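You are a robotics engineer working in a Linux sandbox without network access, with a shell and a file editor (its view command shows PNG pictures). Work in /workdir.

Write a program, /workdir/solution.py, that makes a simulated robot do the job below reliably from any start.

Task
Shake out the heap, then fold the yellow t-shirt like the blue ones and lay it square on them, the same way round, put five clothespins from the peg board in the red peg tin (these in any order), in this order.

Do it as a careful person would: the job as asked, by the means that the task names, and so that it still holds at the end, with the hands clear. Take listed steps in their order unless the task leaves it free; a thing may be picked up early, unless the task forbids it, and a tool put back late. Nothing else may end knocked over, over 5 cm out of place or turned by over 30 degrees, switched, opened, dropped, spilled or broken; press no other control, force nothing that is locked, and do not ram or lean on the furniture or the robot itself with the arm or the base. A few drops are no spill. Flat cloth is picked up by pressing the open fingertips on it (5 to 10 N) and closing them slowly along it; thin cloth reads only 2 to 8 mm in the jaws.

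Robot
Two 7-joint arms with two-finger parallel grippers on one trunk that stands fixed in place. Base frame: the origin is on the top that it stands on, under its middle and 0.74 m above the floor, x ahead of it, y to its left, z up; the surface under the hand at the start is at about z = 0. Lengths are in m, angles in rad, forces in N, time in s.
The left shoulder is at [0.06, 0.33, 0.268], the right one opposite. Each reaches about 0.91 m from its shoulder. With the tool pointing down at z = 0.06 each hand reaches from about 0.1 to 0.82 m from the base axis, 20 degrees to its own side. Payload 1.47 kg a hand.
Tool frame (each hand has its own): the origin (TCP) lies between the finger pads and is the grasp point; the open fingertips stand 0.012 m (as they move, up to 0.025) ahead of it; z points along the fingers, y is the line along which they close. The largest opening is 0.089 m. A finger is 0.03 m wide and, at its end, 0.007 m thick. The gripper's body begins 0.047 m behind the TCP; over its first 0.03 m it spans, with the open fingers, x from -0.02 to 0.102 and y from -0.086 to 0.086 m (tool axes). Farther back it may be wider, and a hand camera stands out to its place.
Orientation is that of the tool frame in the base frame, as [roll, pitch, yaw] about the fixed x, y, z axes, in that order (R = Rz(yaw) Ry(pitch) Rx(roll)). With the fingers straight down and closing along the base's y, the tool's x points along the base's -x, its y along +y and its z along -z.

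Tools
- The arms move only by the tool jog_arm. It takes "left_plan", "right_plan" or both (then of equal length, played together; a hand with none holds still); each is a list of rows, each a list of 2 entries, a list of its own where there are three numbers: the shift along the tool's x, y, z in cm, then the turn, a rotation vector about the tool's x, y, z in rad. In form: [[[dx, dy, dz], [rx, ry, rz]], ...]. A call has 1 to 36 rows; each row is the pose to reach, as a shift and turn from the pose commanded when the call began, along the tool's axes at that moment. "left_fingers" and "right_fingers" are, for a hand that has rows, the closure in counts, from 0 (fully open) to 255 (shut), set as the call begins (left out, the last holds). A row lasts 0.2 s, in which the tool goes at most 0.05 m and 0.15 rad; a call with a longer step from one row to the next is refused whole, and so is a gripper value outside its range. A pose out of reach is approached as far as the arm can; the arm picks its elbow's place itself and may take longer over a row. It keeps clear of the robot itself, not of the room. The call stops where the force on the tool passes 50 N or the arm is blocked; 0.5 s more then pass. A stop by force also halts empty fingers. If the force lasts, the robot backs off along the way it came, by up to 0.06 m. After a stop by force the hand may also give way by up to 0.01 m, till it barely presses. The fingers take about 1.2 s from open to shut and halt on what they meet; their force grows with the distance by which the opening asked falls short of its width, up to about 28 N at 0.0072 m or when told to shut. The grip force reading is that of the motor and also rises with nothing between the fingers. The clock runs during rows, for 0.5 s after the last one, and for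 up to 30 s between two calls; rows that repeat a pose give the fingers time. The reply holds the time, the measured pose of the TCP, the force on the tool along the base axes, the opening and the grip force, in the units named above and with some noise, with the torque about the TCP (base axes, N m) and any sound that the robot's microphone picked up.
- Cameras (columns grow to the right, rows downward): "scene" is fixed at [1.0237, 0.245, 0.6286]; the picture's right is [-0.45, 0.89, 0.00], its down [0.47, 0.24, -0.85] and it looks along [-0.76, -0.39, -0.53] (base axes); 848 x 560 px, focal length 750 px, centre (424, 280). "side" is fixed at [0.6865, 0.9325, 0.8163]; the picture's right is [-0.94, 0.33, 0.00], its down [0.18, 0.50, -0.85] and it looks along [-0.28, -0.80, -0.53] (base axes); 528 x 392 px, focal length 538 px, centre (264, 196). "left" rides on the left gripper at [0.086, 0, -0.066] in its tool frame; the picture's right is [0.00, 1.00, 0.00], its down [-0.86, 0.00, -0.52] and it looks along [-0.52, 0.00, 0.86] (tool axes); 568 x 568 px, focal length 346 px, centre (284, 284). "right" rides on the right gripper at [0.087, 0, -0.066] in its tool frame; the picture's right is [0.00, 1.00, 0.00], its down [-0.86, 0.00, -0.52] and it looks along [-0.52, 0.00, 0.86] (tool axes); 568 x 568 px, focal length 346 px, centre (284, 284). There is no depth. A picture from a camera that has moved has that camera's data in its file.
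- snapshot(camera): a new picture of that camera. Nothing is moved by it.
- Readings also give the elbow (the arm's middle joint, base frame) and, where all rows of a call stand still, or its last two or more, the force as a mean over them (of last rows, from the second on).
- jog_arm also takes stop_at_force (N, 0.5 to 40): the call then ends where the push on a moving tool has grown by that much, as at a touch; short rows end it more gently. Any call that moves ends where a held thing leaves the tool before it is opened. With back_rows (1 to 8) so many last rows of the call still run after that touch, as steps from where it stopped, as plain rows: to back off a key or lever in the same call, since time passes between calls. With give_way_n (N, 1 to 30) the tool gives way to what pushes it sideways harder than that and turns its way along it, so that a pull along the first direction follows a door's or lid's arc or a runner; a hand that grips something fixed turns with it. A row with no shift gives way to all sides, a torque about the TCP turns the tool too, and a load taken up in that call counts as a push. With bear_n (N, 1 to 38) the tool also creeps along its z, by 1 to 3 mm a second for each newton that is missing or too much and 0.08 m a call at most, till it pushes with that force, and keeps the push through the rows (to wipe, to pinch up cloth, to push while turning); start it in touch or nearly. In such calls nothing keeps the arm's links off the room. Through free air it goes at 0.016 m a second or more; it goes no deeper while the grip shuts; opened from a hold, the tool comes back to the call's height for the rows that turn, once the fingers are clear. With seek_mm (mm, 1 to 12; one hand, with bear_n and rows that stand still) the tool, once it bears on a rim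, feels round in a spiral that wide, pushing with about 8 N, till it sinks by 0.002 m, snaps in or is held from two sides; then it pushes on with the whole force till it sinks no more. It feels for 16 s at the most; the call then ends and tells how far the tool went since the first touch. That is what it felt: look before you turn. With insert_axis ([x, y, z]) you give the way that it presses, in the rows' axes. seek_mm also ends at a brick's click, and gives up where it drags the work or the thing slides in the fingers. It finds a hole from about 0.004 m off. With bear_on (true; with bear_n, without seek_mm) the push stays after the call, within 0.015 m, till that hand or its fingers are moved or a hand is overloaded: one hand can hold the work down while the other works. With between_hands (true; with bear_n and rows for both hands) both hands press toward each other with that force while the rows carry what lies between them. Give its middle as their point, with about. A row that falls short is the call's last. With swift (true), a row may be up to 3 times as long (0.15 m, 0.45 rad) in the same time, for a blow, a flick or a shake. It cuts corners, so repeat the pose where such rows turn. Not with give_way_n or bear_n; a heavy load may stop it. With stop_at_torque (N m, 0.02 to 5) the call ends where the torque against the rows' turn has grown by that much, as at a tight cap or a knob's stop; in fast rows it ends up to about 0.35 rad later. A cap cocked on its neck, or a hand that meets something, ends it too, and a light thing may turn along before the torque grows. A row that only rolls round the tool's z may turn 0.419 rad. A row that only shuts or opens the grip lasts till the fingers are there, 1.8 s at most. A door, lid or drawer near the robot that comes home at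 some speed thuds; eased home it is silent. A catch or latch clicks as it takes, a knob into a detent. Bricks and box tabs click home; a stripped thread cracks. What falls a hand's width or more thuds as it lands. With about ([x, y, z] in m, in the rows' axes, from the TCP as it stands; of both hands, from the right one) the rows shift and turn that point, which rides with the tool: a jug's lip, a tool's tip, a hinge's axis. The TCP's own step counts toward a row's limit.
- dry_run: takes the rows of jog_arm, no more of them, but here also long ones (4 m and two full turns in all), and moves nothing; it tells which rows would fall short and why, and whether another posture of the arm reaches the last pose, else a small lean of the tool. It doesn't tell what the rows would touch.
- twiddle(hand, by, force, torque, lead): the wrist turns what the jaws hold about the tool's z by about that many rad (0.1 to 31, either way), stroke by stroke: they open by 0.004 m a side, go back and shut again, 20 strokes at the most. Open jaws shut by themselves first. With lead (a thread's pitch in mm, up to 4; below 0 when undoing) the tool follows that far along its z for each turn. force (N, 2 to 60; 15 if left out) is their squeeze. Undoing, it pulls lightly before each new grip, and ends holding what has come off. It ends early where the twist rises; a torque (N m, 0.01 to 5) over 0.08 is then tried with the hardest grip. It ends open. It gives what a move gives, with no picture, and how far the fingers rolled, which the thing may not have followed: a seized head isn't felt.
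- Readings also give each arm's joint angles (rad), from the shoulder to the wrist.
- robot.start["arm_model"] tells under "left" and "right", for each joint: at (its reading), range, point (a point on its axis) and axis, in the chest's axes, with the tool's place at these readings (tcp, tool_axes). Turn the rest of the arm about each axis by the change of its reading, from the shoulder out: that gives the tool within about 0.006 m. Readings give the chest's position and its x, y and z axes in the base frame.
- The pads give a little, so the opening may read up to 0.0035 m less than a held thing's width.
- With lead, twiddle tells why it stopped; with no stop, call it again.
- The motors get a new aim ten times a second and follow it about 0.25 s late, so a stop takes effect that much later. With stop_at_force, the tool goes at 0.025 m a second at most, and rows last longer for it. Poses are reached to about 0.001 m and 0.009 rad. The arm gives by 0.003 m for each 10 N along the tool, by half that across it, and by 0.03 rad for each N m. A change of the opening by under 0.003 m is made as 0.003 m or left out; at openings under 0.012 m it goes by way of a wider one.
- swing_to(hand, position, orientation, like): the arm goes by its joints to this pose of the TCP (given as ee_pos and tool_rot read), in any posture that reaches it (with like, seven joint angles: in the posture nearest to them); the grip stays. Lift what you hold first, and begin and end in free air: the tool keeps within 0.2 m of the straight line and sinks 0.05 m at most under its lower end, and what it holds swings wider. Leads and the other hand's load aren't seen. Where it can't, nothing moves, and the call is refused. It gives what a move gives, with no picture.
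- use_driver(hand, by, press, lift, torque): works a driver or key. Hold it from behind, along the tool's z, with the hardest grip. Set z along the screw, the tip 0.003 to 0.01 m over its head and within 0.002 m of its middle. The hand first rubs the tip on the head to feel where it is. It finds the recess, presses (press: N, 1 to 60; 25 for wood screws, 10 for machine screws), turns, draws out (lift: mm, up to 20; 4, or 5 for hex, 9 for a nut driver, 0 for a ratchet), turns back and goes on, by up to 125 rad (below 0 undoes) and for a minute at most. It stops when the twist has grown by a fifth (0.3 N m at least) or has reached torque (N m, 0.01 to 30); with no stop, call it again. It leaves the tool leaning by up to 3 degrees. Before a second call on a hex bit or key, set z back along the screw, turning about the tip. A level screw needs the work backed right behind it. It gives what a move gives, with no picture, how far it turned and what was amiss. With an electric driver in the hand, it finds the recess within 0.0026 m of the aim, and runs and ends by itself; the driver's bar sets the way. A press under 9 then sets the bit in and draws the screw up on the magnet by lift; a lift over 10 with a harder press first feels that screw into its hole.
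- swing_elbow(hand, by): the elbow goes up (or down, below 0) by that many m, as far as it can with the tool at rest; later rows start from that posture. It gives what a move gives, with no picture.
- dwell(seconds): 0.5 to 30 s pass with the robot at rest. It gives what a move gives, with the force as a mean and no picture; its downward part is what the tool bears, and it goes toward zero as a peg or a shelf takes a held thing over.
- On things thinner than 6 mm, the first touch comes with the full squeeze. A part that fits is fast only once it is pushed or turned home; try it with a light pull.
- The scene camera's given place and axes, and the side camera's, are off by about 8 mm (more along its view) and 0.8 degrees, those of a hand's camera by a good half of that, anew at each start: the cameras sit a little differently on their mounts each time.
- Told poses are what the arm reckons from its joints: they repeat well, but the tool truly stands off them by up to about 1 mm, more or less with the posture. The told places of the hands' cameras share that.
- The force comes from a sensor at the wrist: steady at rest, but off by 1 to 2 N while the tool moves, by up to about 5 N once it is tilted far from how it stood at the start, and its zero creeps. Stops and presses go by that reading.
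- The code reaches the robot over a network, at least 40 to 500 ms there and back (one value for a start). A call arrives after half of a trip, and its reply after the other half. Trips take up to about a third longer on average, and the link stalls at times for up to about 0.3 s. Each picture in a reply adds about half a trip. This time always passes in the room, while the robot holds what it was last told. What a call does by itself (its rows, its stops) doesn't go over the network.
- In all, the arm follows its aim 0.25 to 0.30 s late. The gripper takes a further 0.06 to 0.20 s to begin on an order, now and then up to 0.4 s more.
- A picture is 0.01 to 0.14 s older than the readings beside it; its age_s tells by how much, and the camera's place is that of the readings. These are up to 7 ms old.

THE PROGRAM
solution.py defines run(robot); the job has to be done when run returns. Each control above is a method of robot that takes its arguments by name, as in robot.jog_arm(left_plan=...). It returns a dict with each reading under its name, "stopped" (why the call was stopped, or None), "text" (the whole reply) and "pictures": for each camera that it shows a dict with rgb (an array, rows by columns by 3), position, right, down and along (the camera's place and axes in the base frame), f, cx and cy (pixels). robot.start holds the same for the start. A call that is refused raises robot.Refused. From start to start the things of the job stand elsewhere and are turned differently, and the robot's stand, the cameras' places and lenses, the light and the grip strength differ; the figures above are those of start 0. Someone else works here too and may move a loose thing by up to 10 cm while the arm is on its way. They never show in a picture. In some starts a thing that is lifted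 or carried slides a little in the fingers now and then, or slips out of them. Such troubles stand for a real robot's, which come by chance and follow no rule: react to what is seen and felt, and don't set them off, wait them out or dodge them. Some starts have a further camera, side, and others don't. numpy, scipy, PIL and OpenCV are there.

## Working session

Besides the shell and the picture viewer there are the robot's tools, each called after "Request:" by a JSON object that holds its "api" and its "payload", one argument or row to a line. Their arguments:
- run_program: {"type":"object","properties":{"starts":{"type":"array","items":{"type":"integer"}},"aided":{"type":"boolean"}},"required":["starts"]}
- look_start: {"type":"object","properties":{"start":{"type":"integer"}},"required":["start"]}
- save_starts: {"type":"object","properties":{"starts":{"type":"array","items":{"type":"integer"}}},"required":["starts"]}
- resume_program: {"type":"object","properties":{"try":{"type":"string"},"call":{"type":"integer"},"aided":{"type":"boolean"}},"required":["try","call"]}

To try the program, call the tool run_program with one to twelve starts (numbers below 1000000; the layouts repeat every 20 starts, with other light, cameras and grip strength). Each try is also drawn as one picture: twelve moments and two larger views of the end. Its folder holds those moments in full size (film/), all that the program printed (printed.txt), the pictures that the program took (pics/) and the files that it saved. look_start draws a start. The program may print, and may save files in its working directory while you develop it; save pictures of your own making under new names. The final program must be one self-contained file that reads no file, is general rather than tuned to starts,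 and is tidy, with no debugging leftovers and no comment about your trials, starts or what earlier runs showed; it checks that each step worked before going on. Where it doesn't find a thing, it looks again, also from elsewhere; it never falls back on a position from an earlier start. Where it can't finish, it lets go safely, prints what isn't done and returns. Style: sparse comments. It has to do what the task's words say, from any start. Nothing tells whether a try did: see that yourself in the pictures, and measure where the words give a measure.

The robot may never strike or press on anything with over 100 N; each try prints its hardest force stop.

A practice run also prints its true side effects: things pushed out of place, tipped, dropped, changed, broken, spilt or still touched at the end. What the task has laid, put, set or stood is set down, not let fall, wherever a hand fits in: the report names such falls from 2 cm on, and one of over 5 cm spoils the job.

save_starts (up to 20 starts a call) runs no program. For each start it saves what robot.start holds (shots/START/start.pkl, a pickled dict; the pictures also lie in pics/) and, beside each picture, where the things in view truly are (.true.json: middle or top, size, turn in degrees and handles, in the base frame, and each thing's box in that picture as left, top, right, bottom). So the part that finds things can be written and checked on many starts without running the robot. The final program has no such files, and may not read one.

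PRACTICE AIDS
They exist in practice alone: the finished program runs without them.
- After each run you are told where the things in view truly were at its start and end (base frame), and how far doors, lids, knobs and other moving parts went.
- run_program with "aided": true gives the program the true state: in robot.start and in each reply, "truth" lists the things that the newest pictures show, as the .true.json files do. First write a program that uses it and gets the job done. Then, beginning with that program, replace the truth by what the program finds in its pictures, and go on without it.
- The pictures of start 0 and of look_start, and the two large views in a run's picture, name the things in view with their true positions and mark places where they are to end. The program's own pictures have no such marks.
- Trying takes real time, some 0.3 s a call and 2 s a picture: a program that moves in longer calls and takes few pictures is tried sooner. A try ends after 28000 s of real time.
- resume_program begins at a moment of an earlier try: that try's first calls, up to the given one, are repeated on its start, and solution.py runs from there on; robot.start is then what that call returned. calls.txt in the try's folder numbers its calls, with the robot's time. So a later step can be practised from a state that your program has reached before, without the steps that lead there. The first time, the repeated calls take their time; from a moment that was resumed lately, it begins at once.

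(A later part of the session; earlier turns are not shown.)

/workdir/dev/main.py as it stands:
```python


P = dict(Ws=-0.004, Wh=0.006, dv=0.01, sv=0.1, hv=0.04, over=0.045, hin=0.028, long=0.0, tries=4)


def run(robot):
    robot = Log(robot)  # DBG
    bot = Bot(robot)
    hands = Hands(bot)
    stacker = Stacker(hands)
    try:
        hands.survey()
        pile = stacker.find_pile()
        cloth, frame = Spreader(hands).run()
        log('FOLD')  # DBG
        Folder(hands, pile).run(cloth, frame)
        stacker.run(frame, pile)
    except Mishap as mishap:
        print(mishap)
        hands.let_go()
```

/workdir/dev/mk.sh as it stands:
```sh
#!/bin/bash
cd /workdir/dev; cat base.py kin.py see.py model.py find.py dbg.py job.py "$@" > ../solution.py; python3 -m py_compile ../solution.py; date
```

View /workdir/tmp/a.png

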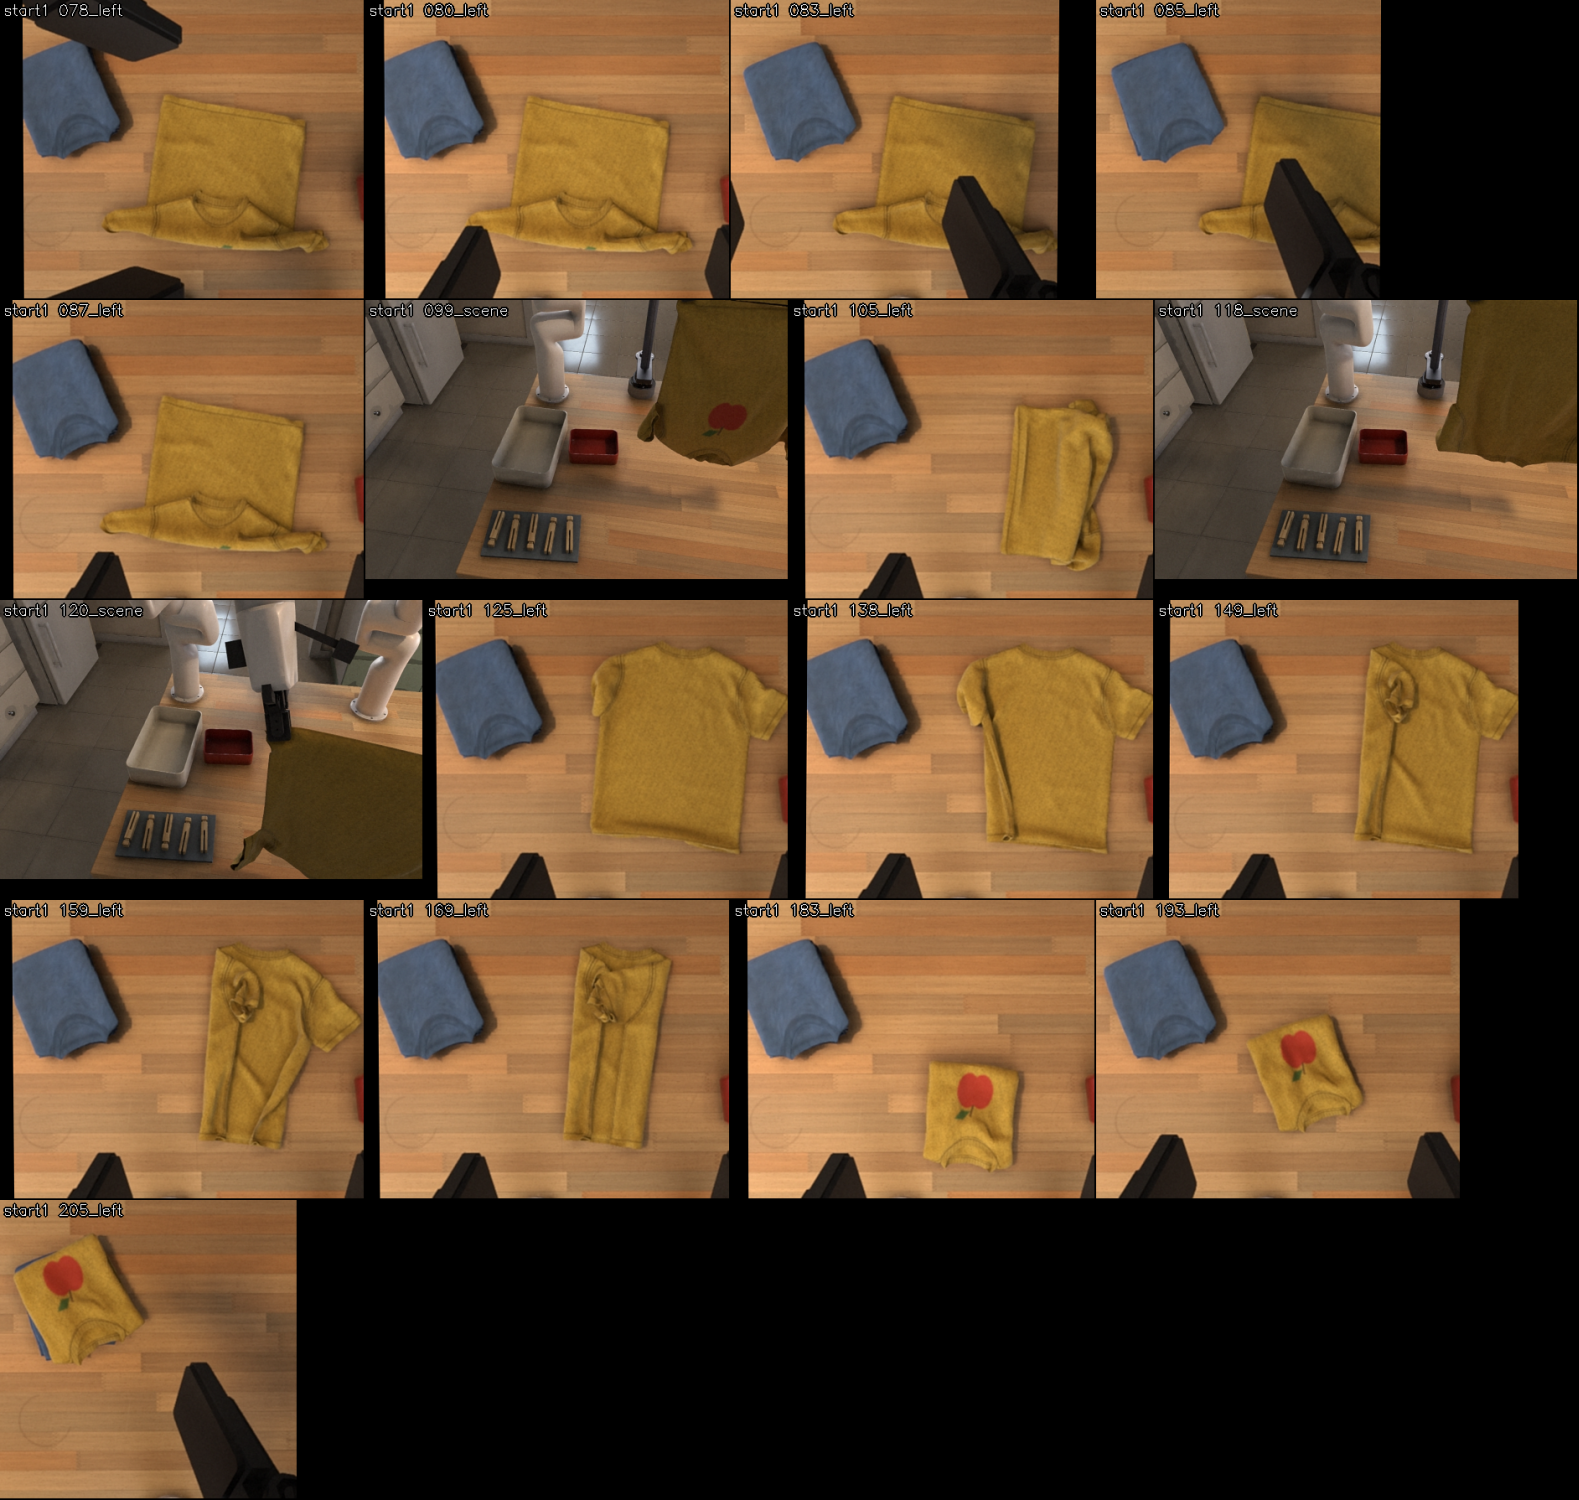

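View /workdir/runs/016_start1/film.png

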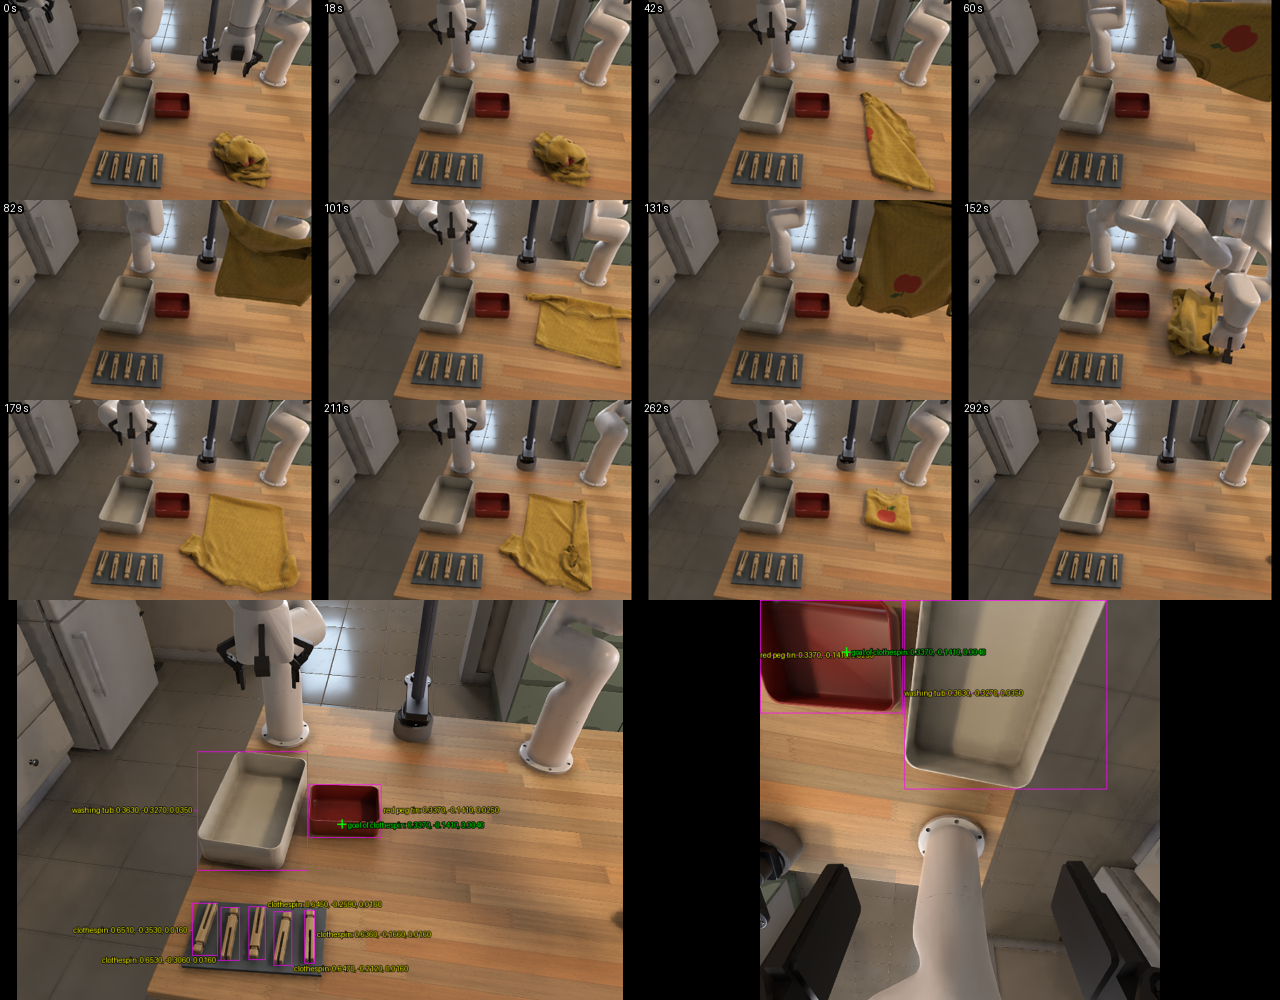

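```bash
cd /workdir/dev && tail -22 job.py; sed -i 's/tries=4/tries=8/' main.py && ./mk.sh main.py; cat layouts.py | cut -c1-600; grep -A3 -E "^\[(9[0-9]|10[0-9]|11[0-9])\]" ../runs/016_start1/log.txt | grep -E "^\[|  l p" | cut -c1-170 | tail -42
```

```text
        turn = wrap(pile.yaw - packet.yaw)
        ahead = turn2(turn) @ -inward
        end = pile.xy(*packet.uv(g.at)) + P['long'] * ahead
        via = self.steer(g.at, end, heading(-inward), heading(ahead))
        log('tow', g.at, via, end, 'turn', round(turn, 3))  # DBG
        stations = ((g.at + 0.012 * unit(via - g.at), 0.035, 0), (g.at + 0.04 * unit(via - g.at), 0.066, 0.1), (via, 0.072, 0.5), (end - 0.04 * ahead, 0.068, 0.9), (end, 0.056, 1))
        b.go({h: [b.tips_at(h, xy, z, g.yaw + turn * t, level=True) for xy, z, t in stations]}, step=0.025)
        b.set_fingers([h], 0.04)
        b.go({h: [b.tips_at(h, end + s * ahead, z, g.yaw + turn, 0.04, True) for s, z in ((0.04, 0.062), (0.05, 0.12))]}, step=0.03)

    def run(self, frame, pile):
        cloth, packet = self.packet(frame.xy(0, 0.1), frame.v)
        for _ in range(3):
            goal = self.berth(pile, packet)
            if norm(goal.c - packet.c) < 0.012 and abs(wrap(goal.yaw - packet.yaw)) < 0.08:
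                break
            self.slide(packet, goal)
            cloth, packet = self.packet(goal.c, goal.v)
        self.tow(cloth, packet, pile)
        cloth, packet = self.packet(pile.c, pile.v, PILE_TOP + 0.015)
        u, v = pile.uv(cloth.edge).T  # DBG
        log('RESULT off', pile.uv(packet.c), 'turn', round(np.degrees(wrap(packet.yaw - pile.yaw)), 1), 'edges', np.array([-u.min() - pile.w / 2, u.max() - pile.w / 2, -v.min() - pile.l / 2, v.max() - pile.l / 2]))  # DBG
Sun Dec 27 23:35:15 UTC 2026
LAY={0:((0.474,0.533,95),(0.247,-0.099,90),(0.551,-0.288,4)),1:((0.536,0.544,111),(0.337,-0.141,96),(0.647,-0.259,5)),2:((0.534,0.5,116),(0.361,-0.105,80),(0.618,-0.163,-17)),3:((0.528,0.544,75),(0.321,-0.098,81),(0.664,-0.202,-6)),4:((0.509,0.449,90),(0.326,-0.129,84),(0.641,-0.215,-8)),5:((0.491,0.522,122),(0.381,-0.093,68),(0.634,-0.209,3)),6:((0.571,0.527,116),(0.349,-0.115,77),(0.64,-0.261,12)),7:((0.591,0.445,88),(0.381,-0.126,79),(0.631,-0.237,-24)),8:((0.549,0.522,117),(0.33,-0.115,73),(0.65,-0.25,-6)),9:((0.504,0.451,112),(0.374,-0.113,89),(0.645,-0.276,13)),10:((0.54,0.45,85),(0.363,
def survey(s): return ('012_start%d' if s in range(1,10) or s==20 else '013_start%d')%s
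      l p=[0.3536, 0.3518, 0.2452] o=0.03 F=[-0.2, 0.2, 0.0] q=[0.499, -0.709, -0.463, 2.532, -0.311, 1.281, 1.682] ez=0.5209
[95] jog_arm real=841 t=262.1 swift=True left_plan=8 left_fingers=0 right_plan=8 right_fingers=0
      l p=[0.3113, 0.1717, 0.4991] o=0.0888 F=[-0.5, -0.1, -0.5] q=[0.983, -0.803, -0.035, 2.07, -0.463, 1.541, 0.89] ez=0.5091
[96] snapshot real=843 t=None camera=left
[97] jog_arm real=847 t=264.1 swift=True left_plan=6 left_fingers=0
      l p=[0.3254, 0.1807, 0.0817] o=0.0888 F=[-0.5, 0.2, -0.1] q=[1.108, -0.339, -0.648, 2.796, -0.34, 0.654, 0.675] ez=0.558
[98] jog_arm real=850 t=265.1 left_plan=2
      l p=[0.3251, 0.181, 0.0369] o=0.0888 F=[-0.4, -0.4, -0.3] q=[1.173, -0.143, -0.709, 2.827, -0.227, 0.44, 0.586] ez=0.5639
[99] jog_arm real=859 t=266.3 bear_n=4.9 left_plan=3
      l p=[0.3254, 0.1803, 0.0309] o=0.0888 F=[-0.7, -0.1, 0.4] q=[1.185, -0.112, -0.714, 2.829, -0.194, 0.408, 0.564] ez=0.5641
[100] jog_arm real=869 t=267.5 bear_n=4.9 left_plan=3
      l p=[0.3256, 0.1804, 0.0254] o=0.0888 F=[-0.4, -0.1, 2.0] q=[1.199, -0.082, -0.719, 2.831, -0.157, 0.384, 0.539] ez=0.5628
[101] jog_arm real=877 t=268.7 bear_n=4.9 left_plan=3
      l p=[0.3258, 0.1801, 0.0244] o=0.0888 F=[-0.8, 0.3, 3.1] q=[1.203, -0.073, -0.719, 2.831, -0.147, 0.377, 0.532] ez=0.5629
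[102] jog_arm real=885 t=269.9 bear_n=4.9 left_plan=3
      l p=[0.3256, 0.1798, 0.0235] o=0.0888 F=[-0.7, 0.7, 4.5] q=[1.204, -0.07, -0.719, 2.831, -0.143, 0.374, 0.532] ez=0.563
[103] jog_arm real=900 t=271.9 bear_n=4.9 left_plan=7
      l p=[0.4122, 0.2619, 0.0224] o=0.0901 F=[-2.0, -0.8, 3.7] q=[1.026, 0.138, -0.794, 2.644, 0.262, 0.415, 0.372] ez=0.5531
[104] jog_arm real=905 t=272.9 left_plan=2
      l p=[0.4115, 0.2623, 0.088] o=0.0888 F=[-0.9, -0.2, -0.2] q=[1.031, -0.18, -0.864, 2.625, -0.222, 0.646, 0.73] ez=0.5621
[105] jog_arm real=906 t=274.7 swift=True left_plan=6 left_fingers=0 right_plan=6 right_fingers=0
      l p=[0.3477, 0.2534, 0.497] o=0.0888 F=[-0.4, -0.1, -0.3] q=[0.908, -0.916, -0.18, 2.126, -0.517, 1.501, 0.698] ez=0.4871
[106] snapshot real=907 t=None camera=left
[107] jog_arm real=909 t=277.5 swift=True left_plan=7 left_fingers=82
      l p=[0.4455, 0.3576, 0.09] o=0.0601 F=[-0.3, 0.1, 0.0] q=[1.431, -0.471, -1.513, 2.491, -0.686, 0.806, -0.038] ez=0.531
[108] jog_arm real=913 t=278.5 left_plan=2
      l p=[0.4453, 0.3571, 0.0394] o=0.0601 F=[-0.4, -0.1, -0.4] q=[1.71, -0.459, -1.848, 2.505, -0.782, 0.656, 0.023] ez=0.524
[109] jog_arm real=919 t=279.7 bear_n=7.0 left_plan=3
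      l p=[0.4449, 0.3574, 0.0314] o=0.0601 F=[-0.5, 0.0, 1.6] q=[1.752, -0.471, -1.901, 2.505, -0.813, 0.637, 0.044] ez=0.5211
[110] jog_arm real=924 t=280.9 bear_n=7.0 left_plan=3
      l p=[0.4456, 0.3569, 0.0289] o=0.0604 F=[-1.9, -0.2, 5.5] q=[1.765, -0.483, -1.916, 2.499, -0.819, 0.637, 0.04] ez=0.5192
[111] jog_arm real=936 t=282.8 bear_n=7.0 left_plan=4 left_fingers=255
      l p=[0.4339, 0.3313, 0.0321] o=0.0079 F=[-2.7, 2.8, 14.9] q=[1.759, -0.447, -1.85, 2.546, -0.799, 0.62, 0.096] ez=0.5262
[112] jog_arm real=964 t=286.8 left_plan=17
      l p=[0.5753, 0.6287, 0.0761] o=0.0073 F=[-1.4, -1.8, 2.1] q=[1.862, -0.895, -2.135, 1.618, -0.824, 1.11, -0.487] ez=0.429
[113] jog_arm real=976 t=288.2 left_plan=1 left_fingers=140
      l p=[0.5754, 0.6291, 0.0754] o=0.0399 F=[-0.2, 1.0, 1.1] q=[1.866, -0.894, -2.14, 1.621, -0.831, 1.107, -0.48] ez=0.4299
[114] jog_arm real=986 t=289.6 left_plan=4
      l p=[0.5989, 0.6748, 0.1416] o=0.0399 F=[-0.5, -0.2, -0.2] q=[1.957, -0.909, -2.15, 1.321, -0.761, 1.3, -0.613] ez=0.4251
[115] jog_arm real=989 t=292.2 swift=True left_plan=6 left_fingers=0 right_plan=6 right_fingers=0
      l p=[0.5002, 0.5448, 0.4979] o=0.0888 F=[-0.5, -0.2, -0.6] q=[0.731, -0.543, -0.895, 1.724, -0.339, 1.222, -0.178] ez=0.5358
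[116] snapshot real=991 t=None camera=left
```

Request:
{"api": "run_program", "payload": {
  "starts": [0,2,3,4,5,6,7,8,9,10,11,12],
  "aided": true
}}

```text
start 0: the program ran to its end; ended at 334 s after 155 calls; force stops 0; side effects: none; picture: runs/017_start0/film.png
truly, at the start (base frame, m): yellow t-shirt middle [0.427, 0.139, 0.035], its own corners (two of the hem, then the upper outer ends) [[0.383, 0.147, 0.001], [0.433, 0.167, 0.002], [0.543, 0.149, 0.001], [0.387, 0.082, 0.001]], the middle of its top edge [0.457, 0.14, 0.057], 18% lying open; clothespin middle [0.554, -0.382, 0.016], turned 0.0 degrees; peg tin top [0.247, -0.099, 0.004], turned 90.0 degrees; clothespin middle [0.556, -0.335, 0.016], turned -174.0 degrees; clothespin middle [0.541, -0.195, 0.016], turned -172.0 degrees; clothespin middle [0.549, -0.288, 0.016], turned 5.0 degrees; clothespin middle [0.551, -0.241, 0.016], turned -179.0 degrees; washing tub middle [0.304, -0.313, 0.035], turned -1.0 degrees; peg board middle [0.551, -0.288, 0.004], turned -176.0 degrees; red peg tin middle [0.247, -0.099, 0.025], turned 90.0 degrees
truly, at the end (base frame, m): yellow t-shirt middle [0.483, 0.517, 0.048], its own corners (two of the hem, then the upper outer ends) [[0.393, 0.457, 0.028], [0.395, 0.533, 0.047], [0.524, 0.606, 0.053], [0.523, 0.425, 0.001]], the middle of its top edge [0.368, 0.502, 0.042], 30% lying open; clothespin middle [0.554, -0.382, 0.016], turned 0.0 degrees; peg tin top [0.247, -0.099, 0.004], turned 90.0 degrees; clothespin middle [0.556, -0.335, 0.016], turned -174.0 degrees; clothespin middle [0.541, -0.195, 0.016], turned -172.0 degrees; clothespin middle [0.549, -0.288, 0.016], turned 5.0 degrees; clothespin middle [0.551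, -0.241, 0.016], turned -179.0 degrees; washing tub middle [0.304, -0.313, 0.035], turned -1.0 degrees; red peg tin middle [0.247, -0.099, 0.025], turned 90.0 degrees; peg board middle [0.551, -0.288, 0.004], turned -176.0 degrees

start 2: the program ran to its end; ended at 313 s after 141 calls; force stops 0; side effects: none; picture: runs/017_start2/film.png
truly, at the start (base frame, m): yellow t-shirt middle [0.531, 0.143, 0.032], its own corners (two of the hem, then the upper outer ends) [[0.535, 0.064, 0.001], [0.527, 0.136, 0.001], [0.629, 0.192, 0.001], [0.454, 0.088, 0.001]], the middle of its top edge [0.554, 0.228, 0.006], 20% lying open; clothespin middle [0.601, -0.207, 0.016], turned -20.0 degrees; peg tin top [0.361, -0.105, 0.004], turned 80.0 degrees; clothespin middle [0.594, -0.254, 0.016], turned -13.0 degrees; clothespin middle [0.62, -0.163, 0.016], turned 164.0 degrees; clothespin middle [0.63, -0.117, 0.016], turned -15.0 degrees; clothespin middle [0.649, -0.074, 0.016], turned 159.0 degrees; red peg tin middle [0.361, -0.105, 0.025], turned 80.0 degrees; washing tub middle [0.316, -0.322, 0.035], turned -2.0 degrees; peg board middle [0.618, -0.163, 0.004], turned -17.0 degrees
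truly, at the end (base frame, m): yellow t-shirt middle [0.394, 0.189, 0.014], its own corners (two of the hem, then the upper outer ends) [[0.419, 0.325, 0.002], [0.581, 0.254, 0.002], [0.586, 0.176, 0.001], [0.149, 0.155, 0.02]], the middle of its top edge [0.378, 0.16, 0.004], 44% lying open; clothespin middle [0.601, -0.207, 0.016], turned -20.0 degrees; peg tin top [0.361, -0.105, 0.004], turned 80.0 degrees; clothespin middle [0.594, -0.254, 0.016], turned -13.0 degrees; clothespin middle [0.62, -0.163, 0.016], turned 164.0 degrees; clothespin middle [0.63, -0.117, 0.016], turned -15.0 degrees; clothespin middle [0.649, -0.074, 0.016], turned 159.0 degrees; washing tub middle [0.316, -0.322, 0.035], turned -2.0 degrees; red peg tin middle [0.361, -0.105, 0.025], turned 80.0 degrees
the shirt could not be spread out

start 3: the program ran to its end; ended at 301 s after 161 calls; force stops 0; side effects: none; picture: runs/017_start3/film.png
truly, at the start (base frame, m): yellow t-shirt middle [0.527, 0.139, 0.035], its own corners (two of the hem, then the upper outer ends) [[0.483, 0.147, 0.001], [0.533, 0.167, 0.002], [0.643, 0.149, 0.001], [0.487, 0.082, 0.001]], the middle of its top edge [0.557, 0.14, 0.057], 18% lying open; clothespin middle [0.678, -0.109, 0.016], turned 170.0 degrees; peg tin top [0.321, -0.098, 0.004], turned 81.0 degrees; clothespin middle [0.667, -0.155, 0.016], turned -4.0 degrees; clothespin middle [0.655, -0.248, 0.016], turned -9.0 degrees; clothespin middle [0.666, -0.202, 0.016], turned 175.0 degrees; clothespin middle [0.657, -0.296, 0.016], turned -2.0 degrees; washing tub middle [0.369, -0.331, 0.035], turned -1.0 degrees; red peg tin middle [0.321, -0.098, 0.025], turned 81.0 degrees; peg board middle [0.664,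 -0.202, 0.004], turned -6.0 degrees
truly, at the end (base frame, m): yellow t-shirt middle [0.522, 0.539, 0.055], its own corners (two of the hem, then the upper outer ends) [[0.426, 0.487, 0.053], [0.464, 0.581, 0.054], [0.526, 0.545, 0.046], [0.465, 0.494, 0.052]], the middle of its top edge [0.429, 0.575, 0.042], 27% lying open; clothespin middle [0.678, -0.109, 0.016], turned 170.0 degrees; peg tin top [0.321, -0.098, 0.004], turned 81.0 degrees; clothespin middle [0.667, -0.155, 0.016], turned -4.0 degrees; clothespin middle [0.655, -0.248, 0.016], turned -9.0 degrees; clothespin middle [0.666, -0.202, 0.016], turned 175.0 degrees; clothespin middle [0.657, -0.296, 0.016], turned -2.0 degrees; washing tub middle [0.369, -0.331, 0.035], turned -1.0 degrees; red peg tin middle [0.321, -0.098, 0.025], turned 81.0 degrees

start 4: the program ran to its end; ended at 222 s after 113 calls; force stops 0; side effects: none; picture: runs/017_start4/film.png
truly, at the start (base frame, m): yellow t-shirt middle [0.531, 0.143, 0.032], its own corners (two of the hem, then the upper outer ends) [[0.535, 0.064, 0.001], [0.527, 0.136, 0.001], [0.629, 0.192, 0.001], [0.454, 0.088, 0.001]], the middle of its top edge [0.554, 0.227, 0.006], 20% lying open; clothespin middle [0.639, -0.215, 0.016], turned -7.0 degrees; peg tin top [0.326, -0.129, 0.004], turned 84.0 degrees; clothespin middle [0.636, -0.262, 0.016], turned 174.0 degrees; clothespin middle [0.624, -0.308, 0.016], turned -12.0 degrees; clothespin middle [0.65, -0.121, 0.016], turned 176.0 degrees; clothespin middle [0.651, -0.169, 0.016], turned 169.0 degrees; washing tub middle [0.392, -0.312, 0.035], turned -1.0 degrees; red peg tin middle [0.326, -0.129, 0.025], turned 84.0 degrees; peg board middle [0.641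, -0.215, 0.004], turned 172.0 degrees
truly, at the end (base frame, m): yellow t-shirt middle [0.371, 0.114, 0.016], its own corners (two of the hem, then the upper outer ends) [[0.233, 0.263, 0.019], [0.536, 0.219, 0.01], [0.52, 0.11, 0.003], [0.188, 0.115, 0.001]], the middle of its top edge [0.384, 0.081, 0.002], 46% lying open; clothespin middle [0.639, -0.215, 0.016], turned -7.0 degrees; peg tin top [0.326, -0.129, 0.004], turned 84.0 degrees; clothespin middle [0.636, -0.262, 0.016], turned 174.0 degrees; clothespin middle [0.624, -0.308, 0.016], turned -12.0 degrees; clothespin middle [0.65, -0.121, 0.016], turned 176.0 degrees; clothespin middle [0.651, -0.169, 0.016], turned 169.0 degrees; folded blue t-shirt middle [0.509, 0.449, 0.031], turned 90.0 degrees; folded blue t-shirt middle [0.51, 0.458, 0.01], turned 88.0 degrees; red peg tin middle [0.326, -0.129, 0.025], turned 84.0 degrees
the shirt could not be spread out

start 5: the program ran to its end; ended at 267 s after 146 calls; force stops 0; side effects: none; picture: runs/017_start5/film.png
truly, at the start (base frame, m): yellow t-shirt middle [0.549, 0.137, 0.032], its own corners (two of the hem, then the upper outer ends) [[0.545, 0.216, 0.001], [0.553, 0.144, 0.001], [0.451, 0.087, 0.001], [0.626, 0.192, 0.001]], the middle of its top edge [0.526, 0.052, 0.006], 21% lying open; clothespin middle [0.626, -0.115, 0.016], turned -173.0 degrees; peg tin top [0.381, -0.093, 0.004], turned 68.0 degrees; clothespin middle [0.634, -0.303, 0.016], turned -1.0 degrees; clothespin middle [0.632, -0.209, 0.016], turned 4.0 degrees; clothespin middle [0.638, -0.256, 0.016], turned -175.0 degrees; clothespin middle [0.635, -0.162, 0.016], turned 180.0 degrees; washing tub middle [0.345, -0.329, 0.035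], turned -1.0 degrees; red peg tin middle [0.381, -0.093, 0.025], turned 68.0 degrees
truly, at the end (base frame, m): yellow t-shirt middle [0.503, 0.517, 0.052], its own corners (two of the hem, then the upper outer ends) [[0.457, 0.428, 0.051], [0.403, 0.49, 0.056], [0.5, 0.476, 0.047], [0.541, 0.44, 0.038]], the middle of its top edge [0.397, 0.481, 0.053], 29% lying open; clothespin middle [0.626, -0.115, 0.016], turned -173.0 degrees; peg tin top [0.381, -0.093, 0.004], turned 68.0 degrees; clothespin middle [0.634, -0.303, 0.016], turned -1.0 degrees; clothespin middle [0.632, -0.209, 0.016], turned 4.0 degrees; clothespin middle [0.638, -0.256, 0.016], turned -175.0 degrees; clothespin middle [0.635, -0.162, 0.016], turned 180.0 degrees; washing tub middle [0.345, -0.329, 0.035], turned -1.0 degrees; red peg tin middle [0.381, -0.093, 0.025], turned 68.0 degrees

start 6: the program ran to its end; ended at 335 s after 157 calls; force stops 0; side effects: none; picture: runs/017_start6/film.png
truly, at the start (base frame, m): yellow t-shirt middle [0.549, 0.137, 0.032], its own corners (two of the hem, then the upper outer ends) [[0.545, 0.216, 0.001], [0.553, 0.144, 0.001], [0.451, 0.087, 0.001], [0.626, 0.192, 0.001]], the middle of its top edge [0.526, 0.052, 0.006], 21% lying open; clothespin middle [0.624, -0.168, 0.016], turned -172.0 degrees; peg tin top [0.349, -0.115, 0.004], turned 77.0 degrees; clothespin middle [0.662, -0.352, 0.016], turned 16.0 degrees; clothespin middle [0.646, -0.308, 0.016], turned 9.0 degrees; clothespin middle [0.642, -0.26, 0.016], turned -167.0 degrees; clothespin middle [0.628, -0.215, 0.016], turned 14.0 degrees; washing tub middle [0.385, -0.32, 0.035], turned 2.0 degrees; red peg tin middle [0.349, -0.115, 0.025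], turned 77.0 degrees; peg board middle [0.64, -0.261, 0.004], turned 12.0 degrees
truly, at the end (base frame, m): yellow t-shirt middle [0.586, 0.522, 0.053], its own corners (two of the hem, then the upper outer ends) [[0.535, 0.455, 0.048], [0.496, 0.492, 0.052], [0.555, 0.54, 0.057], [0.586, 0.52, 0.067]], the middle of its top edge [0.483, 0.481, 0.043], 30% lying open; clothespin middle [0.624, -0.168, 0.016], turned -172.0 degrees; peg tin top [0.349, -0.115, 0.004], turned 77.0 degrees; clothespin middle [0.662, -0.352, 0.016], turned 16.0 degrees; clothespin middle [0.646, -0.308, 0.016], turned 9.0 degrees; clothespin middle [0.642, -0.26, 0.016], turned -167.0 degrees; clothespin middle [0.628, -0.215, 0.016], turned 14.0 degrees; washing tub middle [0.385, -0.32, 0.035], turned 2.0 degrees; red peg tin middle [0.349, -0.115, 0.025], turned 77.0 degrees

start 7: the program ran to its end; ended at 230 s after 122 calls; force stops 0; side effects: none; picture: runs/017_start7/film.png
truly, at the start (base frame, m): yellow t-shirt middle [0.553, 0.14, 0.035], its own corners (two of the hem, then the upper outer ends) [[0.597, 0.133, 0.001], [0.547, 0.113, 0.002], [0.437, 0.13, 0.001], [0.593, 0.198, 0.001]], the middle of its top edge [0.523, 0.14, 0.057], 18% lying open; clothespin middle [0.589, -0.322, 0.016], turned -28.0 degrees; peg tin top [0.381, -0.126, 0.004], turned 79.0 degrees; clothespin middle [0.629, -0.237, 0.016], turned -23.0 degrees; clothespin middle [0.665, -0.15, 0.016], turned 160.0 degrees; clothespin middle [0.653, -0.196, 0.016], turned 153.0 degrees; clothespin middle [0.614, -0.281, 0.016], turned 158.0 degrees; washing tub middle [0.336, -0.317, 0.035], turned -2.0 degrees; red peg tin middle [0.381, -0.126, 0.025],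 turned 79.0 degrees; peg board middle [0.631, -0.237, 0.004], turned 156.0 degrees
truly, at the end (base frame, m): yellow t-shirt middle [0.451, 0.119, 0.006], its own corners (two of the hem, then the upper outer ends) [[0.665, -0.038, 0.016], [0.656, 0.239, 0.002], [0.351, 0.353, 0.002], [0.422, -0.046, 0.033]], the middle of its top edge [0.26, 0.107, 0.002], 86% lying open; clothespin middle [0.589, -0.322, 0.016], turned -28.0 degrees; peg tin top [0.381, -0.126, 0.004], turned 79.0 degrees; clothespin middle [0.629, -0.237, 0.016], turned -23.0 degrees; clothespin middle [0.665, -0.15, 0.016], turned 160.0 degrees; clothespin middle [0.653, -0.196, 0.016], turned 153.0 degrees; clothespin middle [0.614, -0.281, 0.016], turned 158.0 degrees; red peg tin middle [0.381, -0.126, 0.025], turned 79.0 degrees; folded blue t-shirt middle [0.591, 0.445, 0.031], turned 88.0 degrees; folded blue t-shirt middle [0.593, 0.456, 0.01], turned 85.0 degrees; washing tub middle [0.336, -0.317, 0.035], turned -2.0 degrees
the shirt could not be spread out

start 8: the program ran to its end; ended at 262 s after 124 calls; force stops 0; side effects: none; picture: runs/017_start8/film.png
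truly, at the start (base frame, m): yellow t-shirt middle [0.527, 0.139, 0.035], its own corners (two of the hem, then the upper outer ends) [[0.483, 0.147, 0.001], [0.533, 0.167, 0.002], [0.643, 0.149, 0.001], [0.487, 0.082, 0.001]], the middle of its top edge [0.557, 0.14, 0.057], 18% lying open; clothespin middle [0.635, -0.343, 0.016], turned -10.0 degrees; peg tin top [0.33, -0.115, 0.004], turned 73.0 degrees; clothespin middle [0.657, -0.156, 0.016], turned 178.0 degrees; clothespin middle [0.648, -0.249, 0.016], turned -5.0 degrees; clothespin middle [0.659, -0.203, 0.016], turned 171.0 degrees; clothespin middle [0.647, -0.297, 0.016], turned 176.0 degrees; washing tub middle [0.371, -0.329, 0.035], turned 2.0 degrees; red peg tin middle [0.33, -0.115, 0.025], turned 73.0 degrees
truly, at the end (base frame, m): yellow t-shirt middle [0.383, 0.134, 0.016], its own corners (two of the hem, then the upper outer ends) [[0.232, 0.259, 0.002], [0.544, 0.234, 0.011], [0.558, 0.096, 0.001], [0.18, 0.125, 0.001]], the middle of its top edge [0.392, 0.104, 0.001], 42% lying open; clothespin middle [0.635, -0.343, 0.016], turned -10.0 degrees; peg tin top [0.33, -0.115, 0.004], turned 73.0 degrees; clothespin middle [0.657, -0.156, 0.016], turned 178.0 degrees; clothespin middle [0.648, -0.249, 0.016], turned -5.0 degrees; clothespin middle [0.659, -0.203, 0.016], turned 171.0 degrees; clothespin middle [0.647, -0.297, 0.016], turned 176.0 degrees; folded blue t-shirt middle [0.549, 0.522, 0.031], turned 117.0 degrees; folded blue t-shirt middle [0.547, 0.534, 0.01], turned 115.0 degrees; red peg tin middle [0.33, -0.115, 0.025], turned 73.0 degrees
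the shirt could not be spread out

start 9: the program ran to its end; ended at 330 s after 186 calls; force stops 0; side effects: none; picture: runs/017_start9/film.png
truly, at the start (base frame, m): yellow t-shirt middle [0.549, 0.137, 0.032], its own corners (two of the hem, then the upper outer ends) [[0.545, 0.216, 0.001], [0.553, 0.144, 0.001], [0.451, 0.088, 0.001], [0.626, 0.192, 0.001]], the middle of its top edge [0.526, 0.052, 0.006], 21% lying open; clothespin middle [0.622, -0.185, 0.016], turned -163.0 degrees; peg tin top [0.374, -0.113, 0.004], turned 89.0 degrees; clothespin middle [0.643, -0.277, 0.016], turned 14.0 degrees; clothespin middle [0.639, -0.229, 0.016], turned -170.0 degrees; clothespin middle [0.657, -0.322, 0.016], turned -165.0 degrees; clothespin middle [0.662, -0.369, 0.016], turned 9.0 degrees; washing tub middle [0.378, -0.314, 0.035], turned -1.0 degrees; peg board middle [0.645, -0.276, 0.004], turned -167.0 degrees; red peg tin middle [0.374, -0.113, 0.025], turned 89.0 degrees
truly, at the end (base frame, m): yellow t-shirt middle [0.514, 0.431, 0.045], its own corners (two of the hem, then the upper outer ends) [[0.441, 0.365, 0.026], [0.399, 0.452, 0.054], [0.53, 0.392, 0.059], [0.513, 0.376, 0.034]], the middle of its top edge [0.408, 0.41, 0.039], 27% lying open; clothespin middle [0.622, -0.185, 0.016], turned -163.0 degrees; peg tin top [0.374, -0.113, 0.004], turned 89.0 degrees; clothespin middle [0.643, -0.277, 0.016], turned 14.0 degrees; clothespin middle [0.639, -0.229, 0.016], turned -170.0 degrees; clothespin middle [0.657, -0.322, 0.016], turned -165.0 degrees; clothespin middle [0.662, -0.369, 0.016], turned 9.0 degrees; washing tub middle [0.378, -0.314, 0.035], turned -1.0 degrees; red peg tin middle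 [0.374, -0.113, 0.025], turned 89.0 degrees

start 10: the program ran to its end; ended at 244 s after 141 calls; force stops 0; side effects: none; picture: runs/017_start10/film.png
truly, at the start (base frame, m): yellow t-shirt middle [0.553, 0.14, 0.035], its own corners (two of the hem, then the upper outer ends) [[0.597, 0.133, 0.001], [0.547, 0.113, 0.002], [0.437, 0.13, 0.001], [0.593, 0.198, 0.001]], the middle of its top edge [0.523, 0.14, 0.057], 18% lying open; clothespin middle [0.679, -0.135, 0.016], turned 163.0 degrees; peg tin top [0.363, -0.094, 0.004], turned 66.0 degrees; clothespin middle [0.634, -0.269, 0.016], turned 161.0 degrees; clothespin middle [0.647, -0.223, 0.016], turned -20.0 degrees; clothespin middle [0.669, -0.182, 0.016], turned 156.0 degrees; clothespin middle [0.611, -0.31, 0.016], turned -25.0 degrees; washing tub middle [0.346, -0.326, 0.035], turned 4.0 degrees; red peg tin middle [0.363, -0.094, 0.025], turned 66.0 degrees; folded blue t-shirt middle [0.54, 0.45, 0.031], turned 85.0 degrees; folded blue t-shirt middle [0.542, 0.463, 0.01], turned 82.0 degrees; peg board middle [0.649, -0.224, 0.004], turned 159.0 degrees
truly, at the end (base frame, m): yellow t-shirt middle [0.522, 0.156, 0.009], its own corners (two of the hem, then the upper outer ends) [[0.306, 0.174, 0.023], [0.343, 0.259, 0.014], [0.641, 0.108, 0.014], [0.586, 0.11, 0.01]], the middle of its top edge [0.702, 0.107, 0.002], 51% lying open; clothespin middle [0.679, -0.135, 0.016], turned 163.0 degrees; peg tin top [0.363, -0.094, 0.004], turned 66.0 degrees; clothespin middle [0.634, -0.269, 0.016], turned 161.0 degrees; clothespin middle [0.647, -0.223, 0.016], turned -20.0 degrees; clothespin middle [0.669, -0.182, 0.016], turned 156.0 degrees; clothespin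 middle [0.611, -0.31, 0.016], turned -25.0 degrees; red peg tin middle [0.363, -0.094, 0.025], turned 66.0 degrees; peg board middle [0.649, -0.224, 0.004], turned 159.0 degrees; folded blue t-shirt middle [0.54, 0.45, 0.031], turned 85.0 degrees; folded blue t-shirt middle [0.542, 0.463, 0.01], turned 82.0 degrees
the pinch caught no cloth

start 11: the program ran to its end; ended at 280 s after 148 calls; force stops 0; side effects: none; picture: runs/017_start11/film.png
truly, at the start (base frame, m): yellow t-shirt middle [0.531, 0.143, 0.032], its own corners (two of the hem, then the upper outer ends) [[0.535, 0.064, 0.001], [0.527, 0.136, 0.001], [0.629, 0.192, 0.001], [0.454, 0.088, 0.001]], the middle of its top edge [0.554, 0.227, 0.006], 20% lying open; clothespin middle [0.635, -0.252, 0.016], turned 2.0 degrees; peg tin top [0.321, -0.113, 0.004], turned 105.0 degrees; clothespin middle [0.636, -0.204, 0.016], turned -172.0 degrees; clothespin middle [0.617, -0.064, 0.016], turned -170.0 degrees; clothespin middle [0.628, -0.111, 0.016], turned -177.0 degrees; clothespin middle [0.627, -0.158, 0.016], turned 7.0 degrees; washing tub middle [0.355, -0.315, 0.035], turned 0.0 degrees; red peg tin middle [0.321, -0.113, 0.025], turned 105.0 degrees; peg board middle [0.629, -0.158, 0.004], turned -174.0 degrees
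truly, at the end (base frame, m): yellow t-shirt middle [0.504, 0.502, 0.054], its own corners (two of the hem, then the upper outer ends) [[0.413, 0.455, 0.049], [0.411, 0.522, 0.053], [0.474, 0.448, 0.056], [0.463, 0.474, 0.049]], the middle of its top edge [0.432, 0.499, 0.066], 24% lying open; clothespin middle [0.635, -0.252, 0.016], turned 2.0 degrees; peg tin top [0.321, -0.113, 0.004], turned 105.0 degrees; clothespin middle [0.636, -0.204, 0.016], turned -172.0 degrees; clothespin middle [0.617, -0.064, 0.016], turned -170.0 degrees; clothespin middle [0.628, -0.111, 0.016], turned -177.0 degrees; clothespin middle [0.627, -0.158, 0.016], turned 7.0 degrees; washing tub middle [0.355, -0.315, 0.035], turned 0.0 degrees; red peg tin middle [0.321, -0.113, 0.025], turned 105.0 degrees

start 12: the program ran to its end; ended at 289 s after 164 calls; force stops 0; side effects: none; picture: runs/017_start12/film.png
truly, at the start (base frame, m): yellow t-shirt middle [0.549, 0.137, 0.032], its own corners (two of the hem, then the upper outer ends) [[0.545, 0.216, 0.001], [0.553, 0.144, 0.001], [0.451, 0.087, 0.001], [0.626, 0.192, 0.001]], the middle of its top edge [0.526, 0.052, 0.006], 21% lying open; clothespin middle [0.646, -0.127, 0.016], turned 166.0 degrees; peg tin top [0.348, -0.125, 0.004], turned 94.0 degrees; clothespin middle [0.632, -0.172, 0.016], turned -8.0 degrees; clothespin middle [0.612, -0.312, 0.016], turned -6.0 degrees; clothespin middle [0.613, -0.264, 0.016], turned -13.0 degrees; clothespin middle [0.628, -0.219, 0.016], turned 171.0 degrees; washing tub middle [0.368, -0.312, 0.035], turned -1.0 degrees; red peg tin middle [0.348, -0.125, 0.025], turned 94.0 degrees; peg board middle [0.626, -0.219, 0.004], turned -10.0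 degrees
truly, at the end (base frame, m): yellow t-shirt middle [0.528, 0.49, 0.049], its own corners (two of the hem, then the upper outer ends) [[0.437, 0.44, 0.04], [0.448, 0.515, 0.051], [0.54, 0.499, 0.049], [0.549, 0.419, 0.029]], the middle of its top edge [0.418, 0.502, 0.036], 28% lying open; clothespin middle [0.646, -0.127, 0.016], turned 166.0 degrees; peg tin top [0.348, -0.125, 0.004], turned 94.0 degrees; clothespin middle [0.632, -0.172, 0.016], turned -8.0 degrees; clothespin middle [0.612, -0.312, 0.016], turned -6.0 degrees; clothespin middle [0.613, -0.264, 0.016], turned -13.0 degrees; clothespin middle [0.628, -0.219, 0.016], turned 171.0 degrees; washing tub middle [0.368, -0.312, 0.035], turned -1.0 degrees; red peg tin middle [0.348, -0.125, 0.025], turned 94.0 degrees
```

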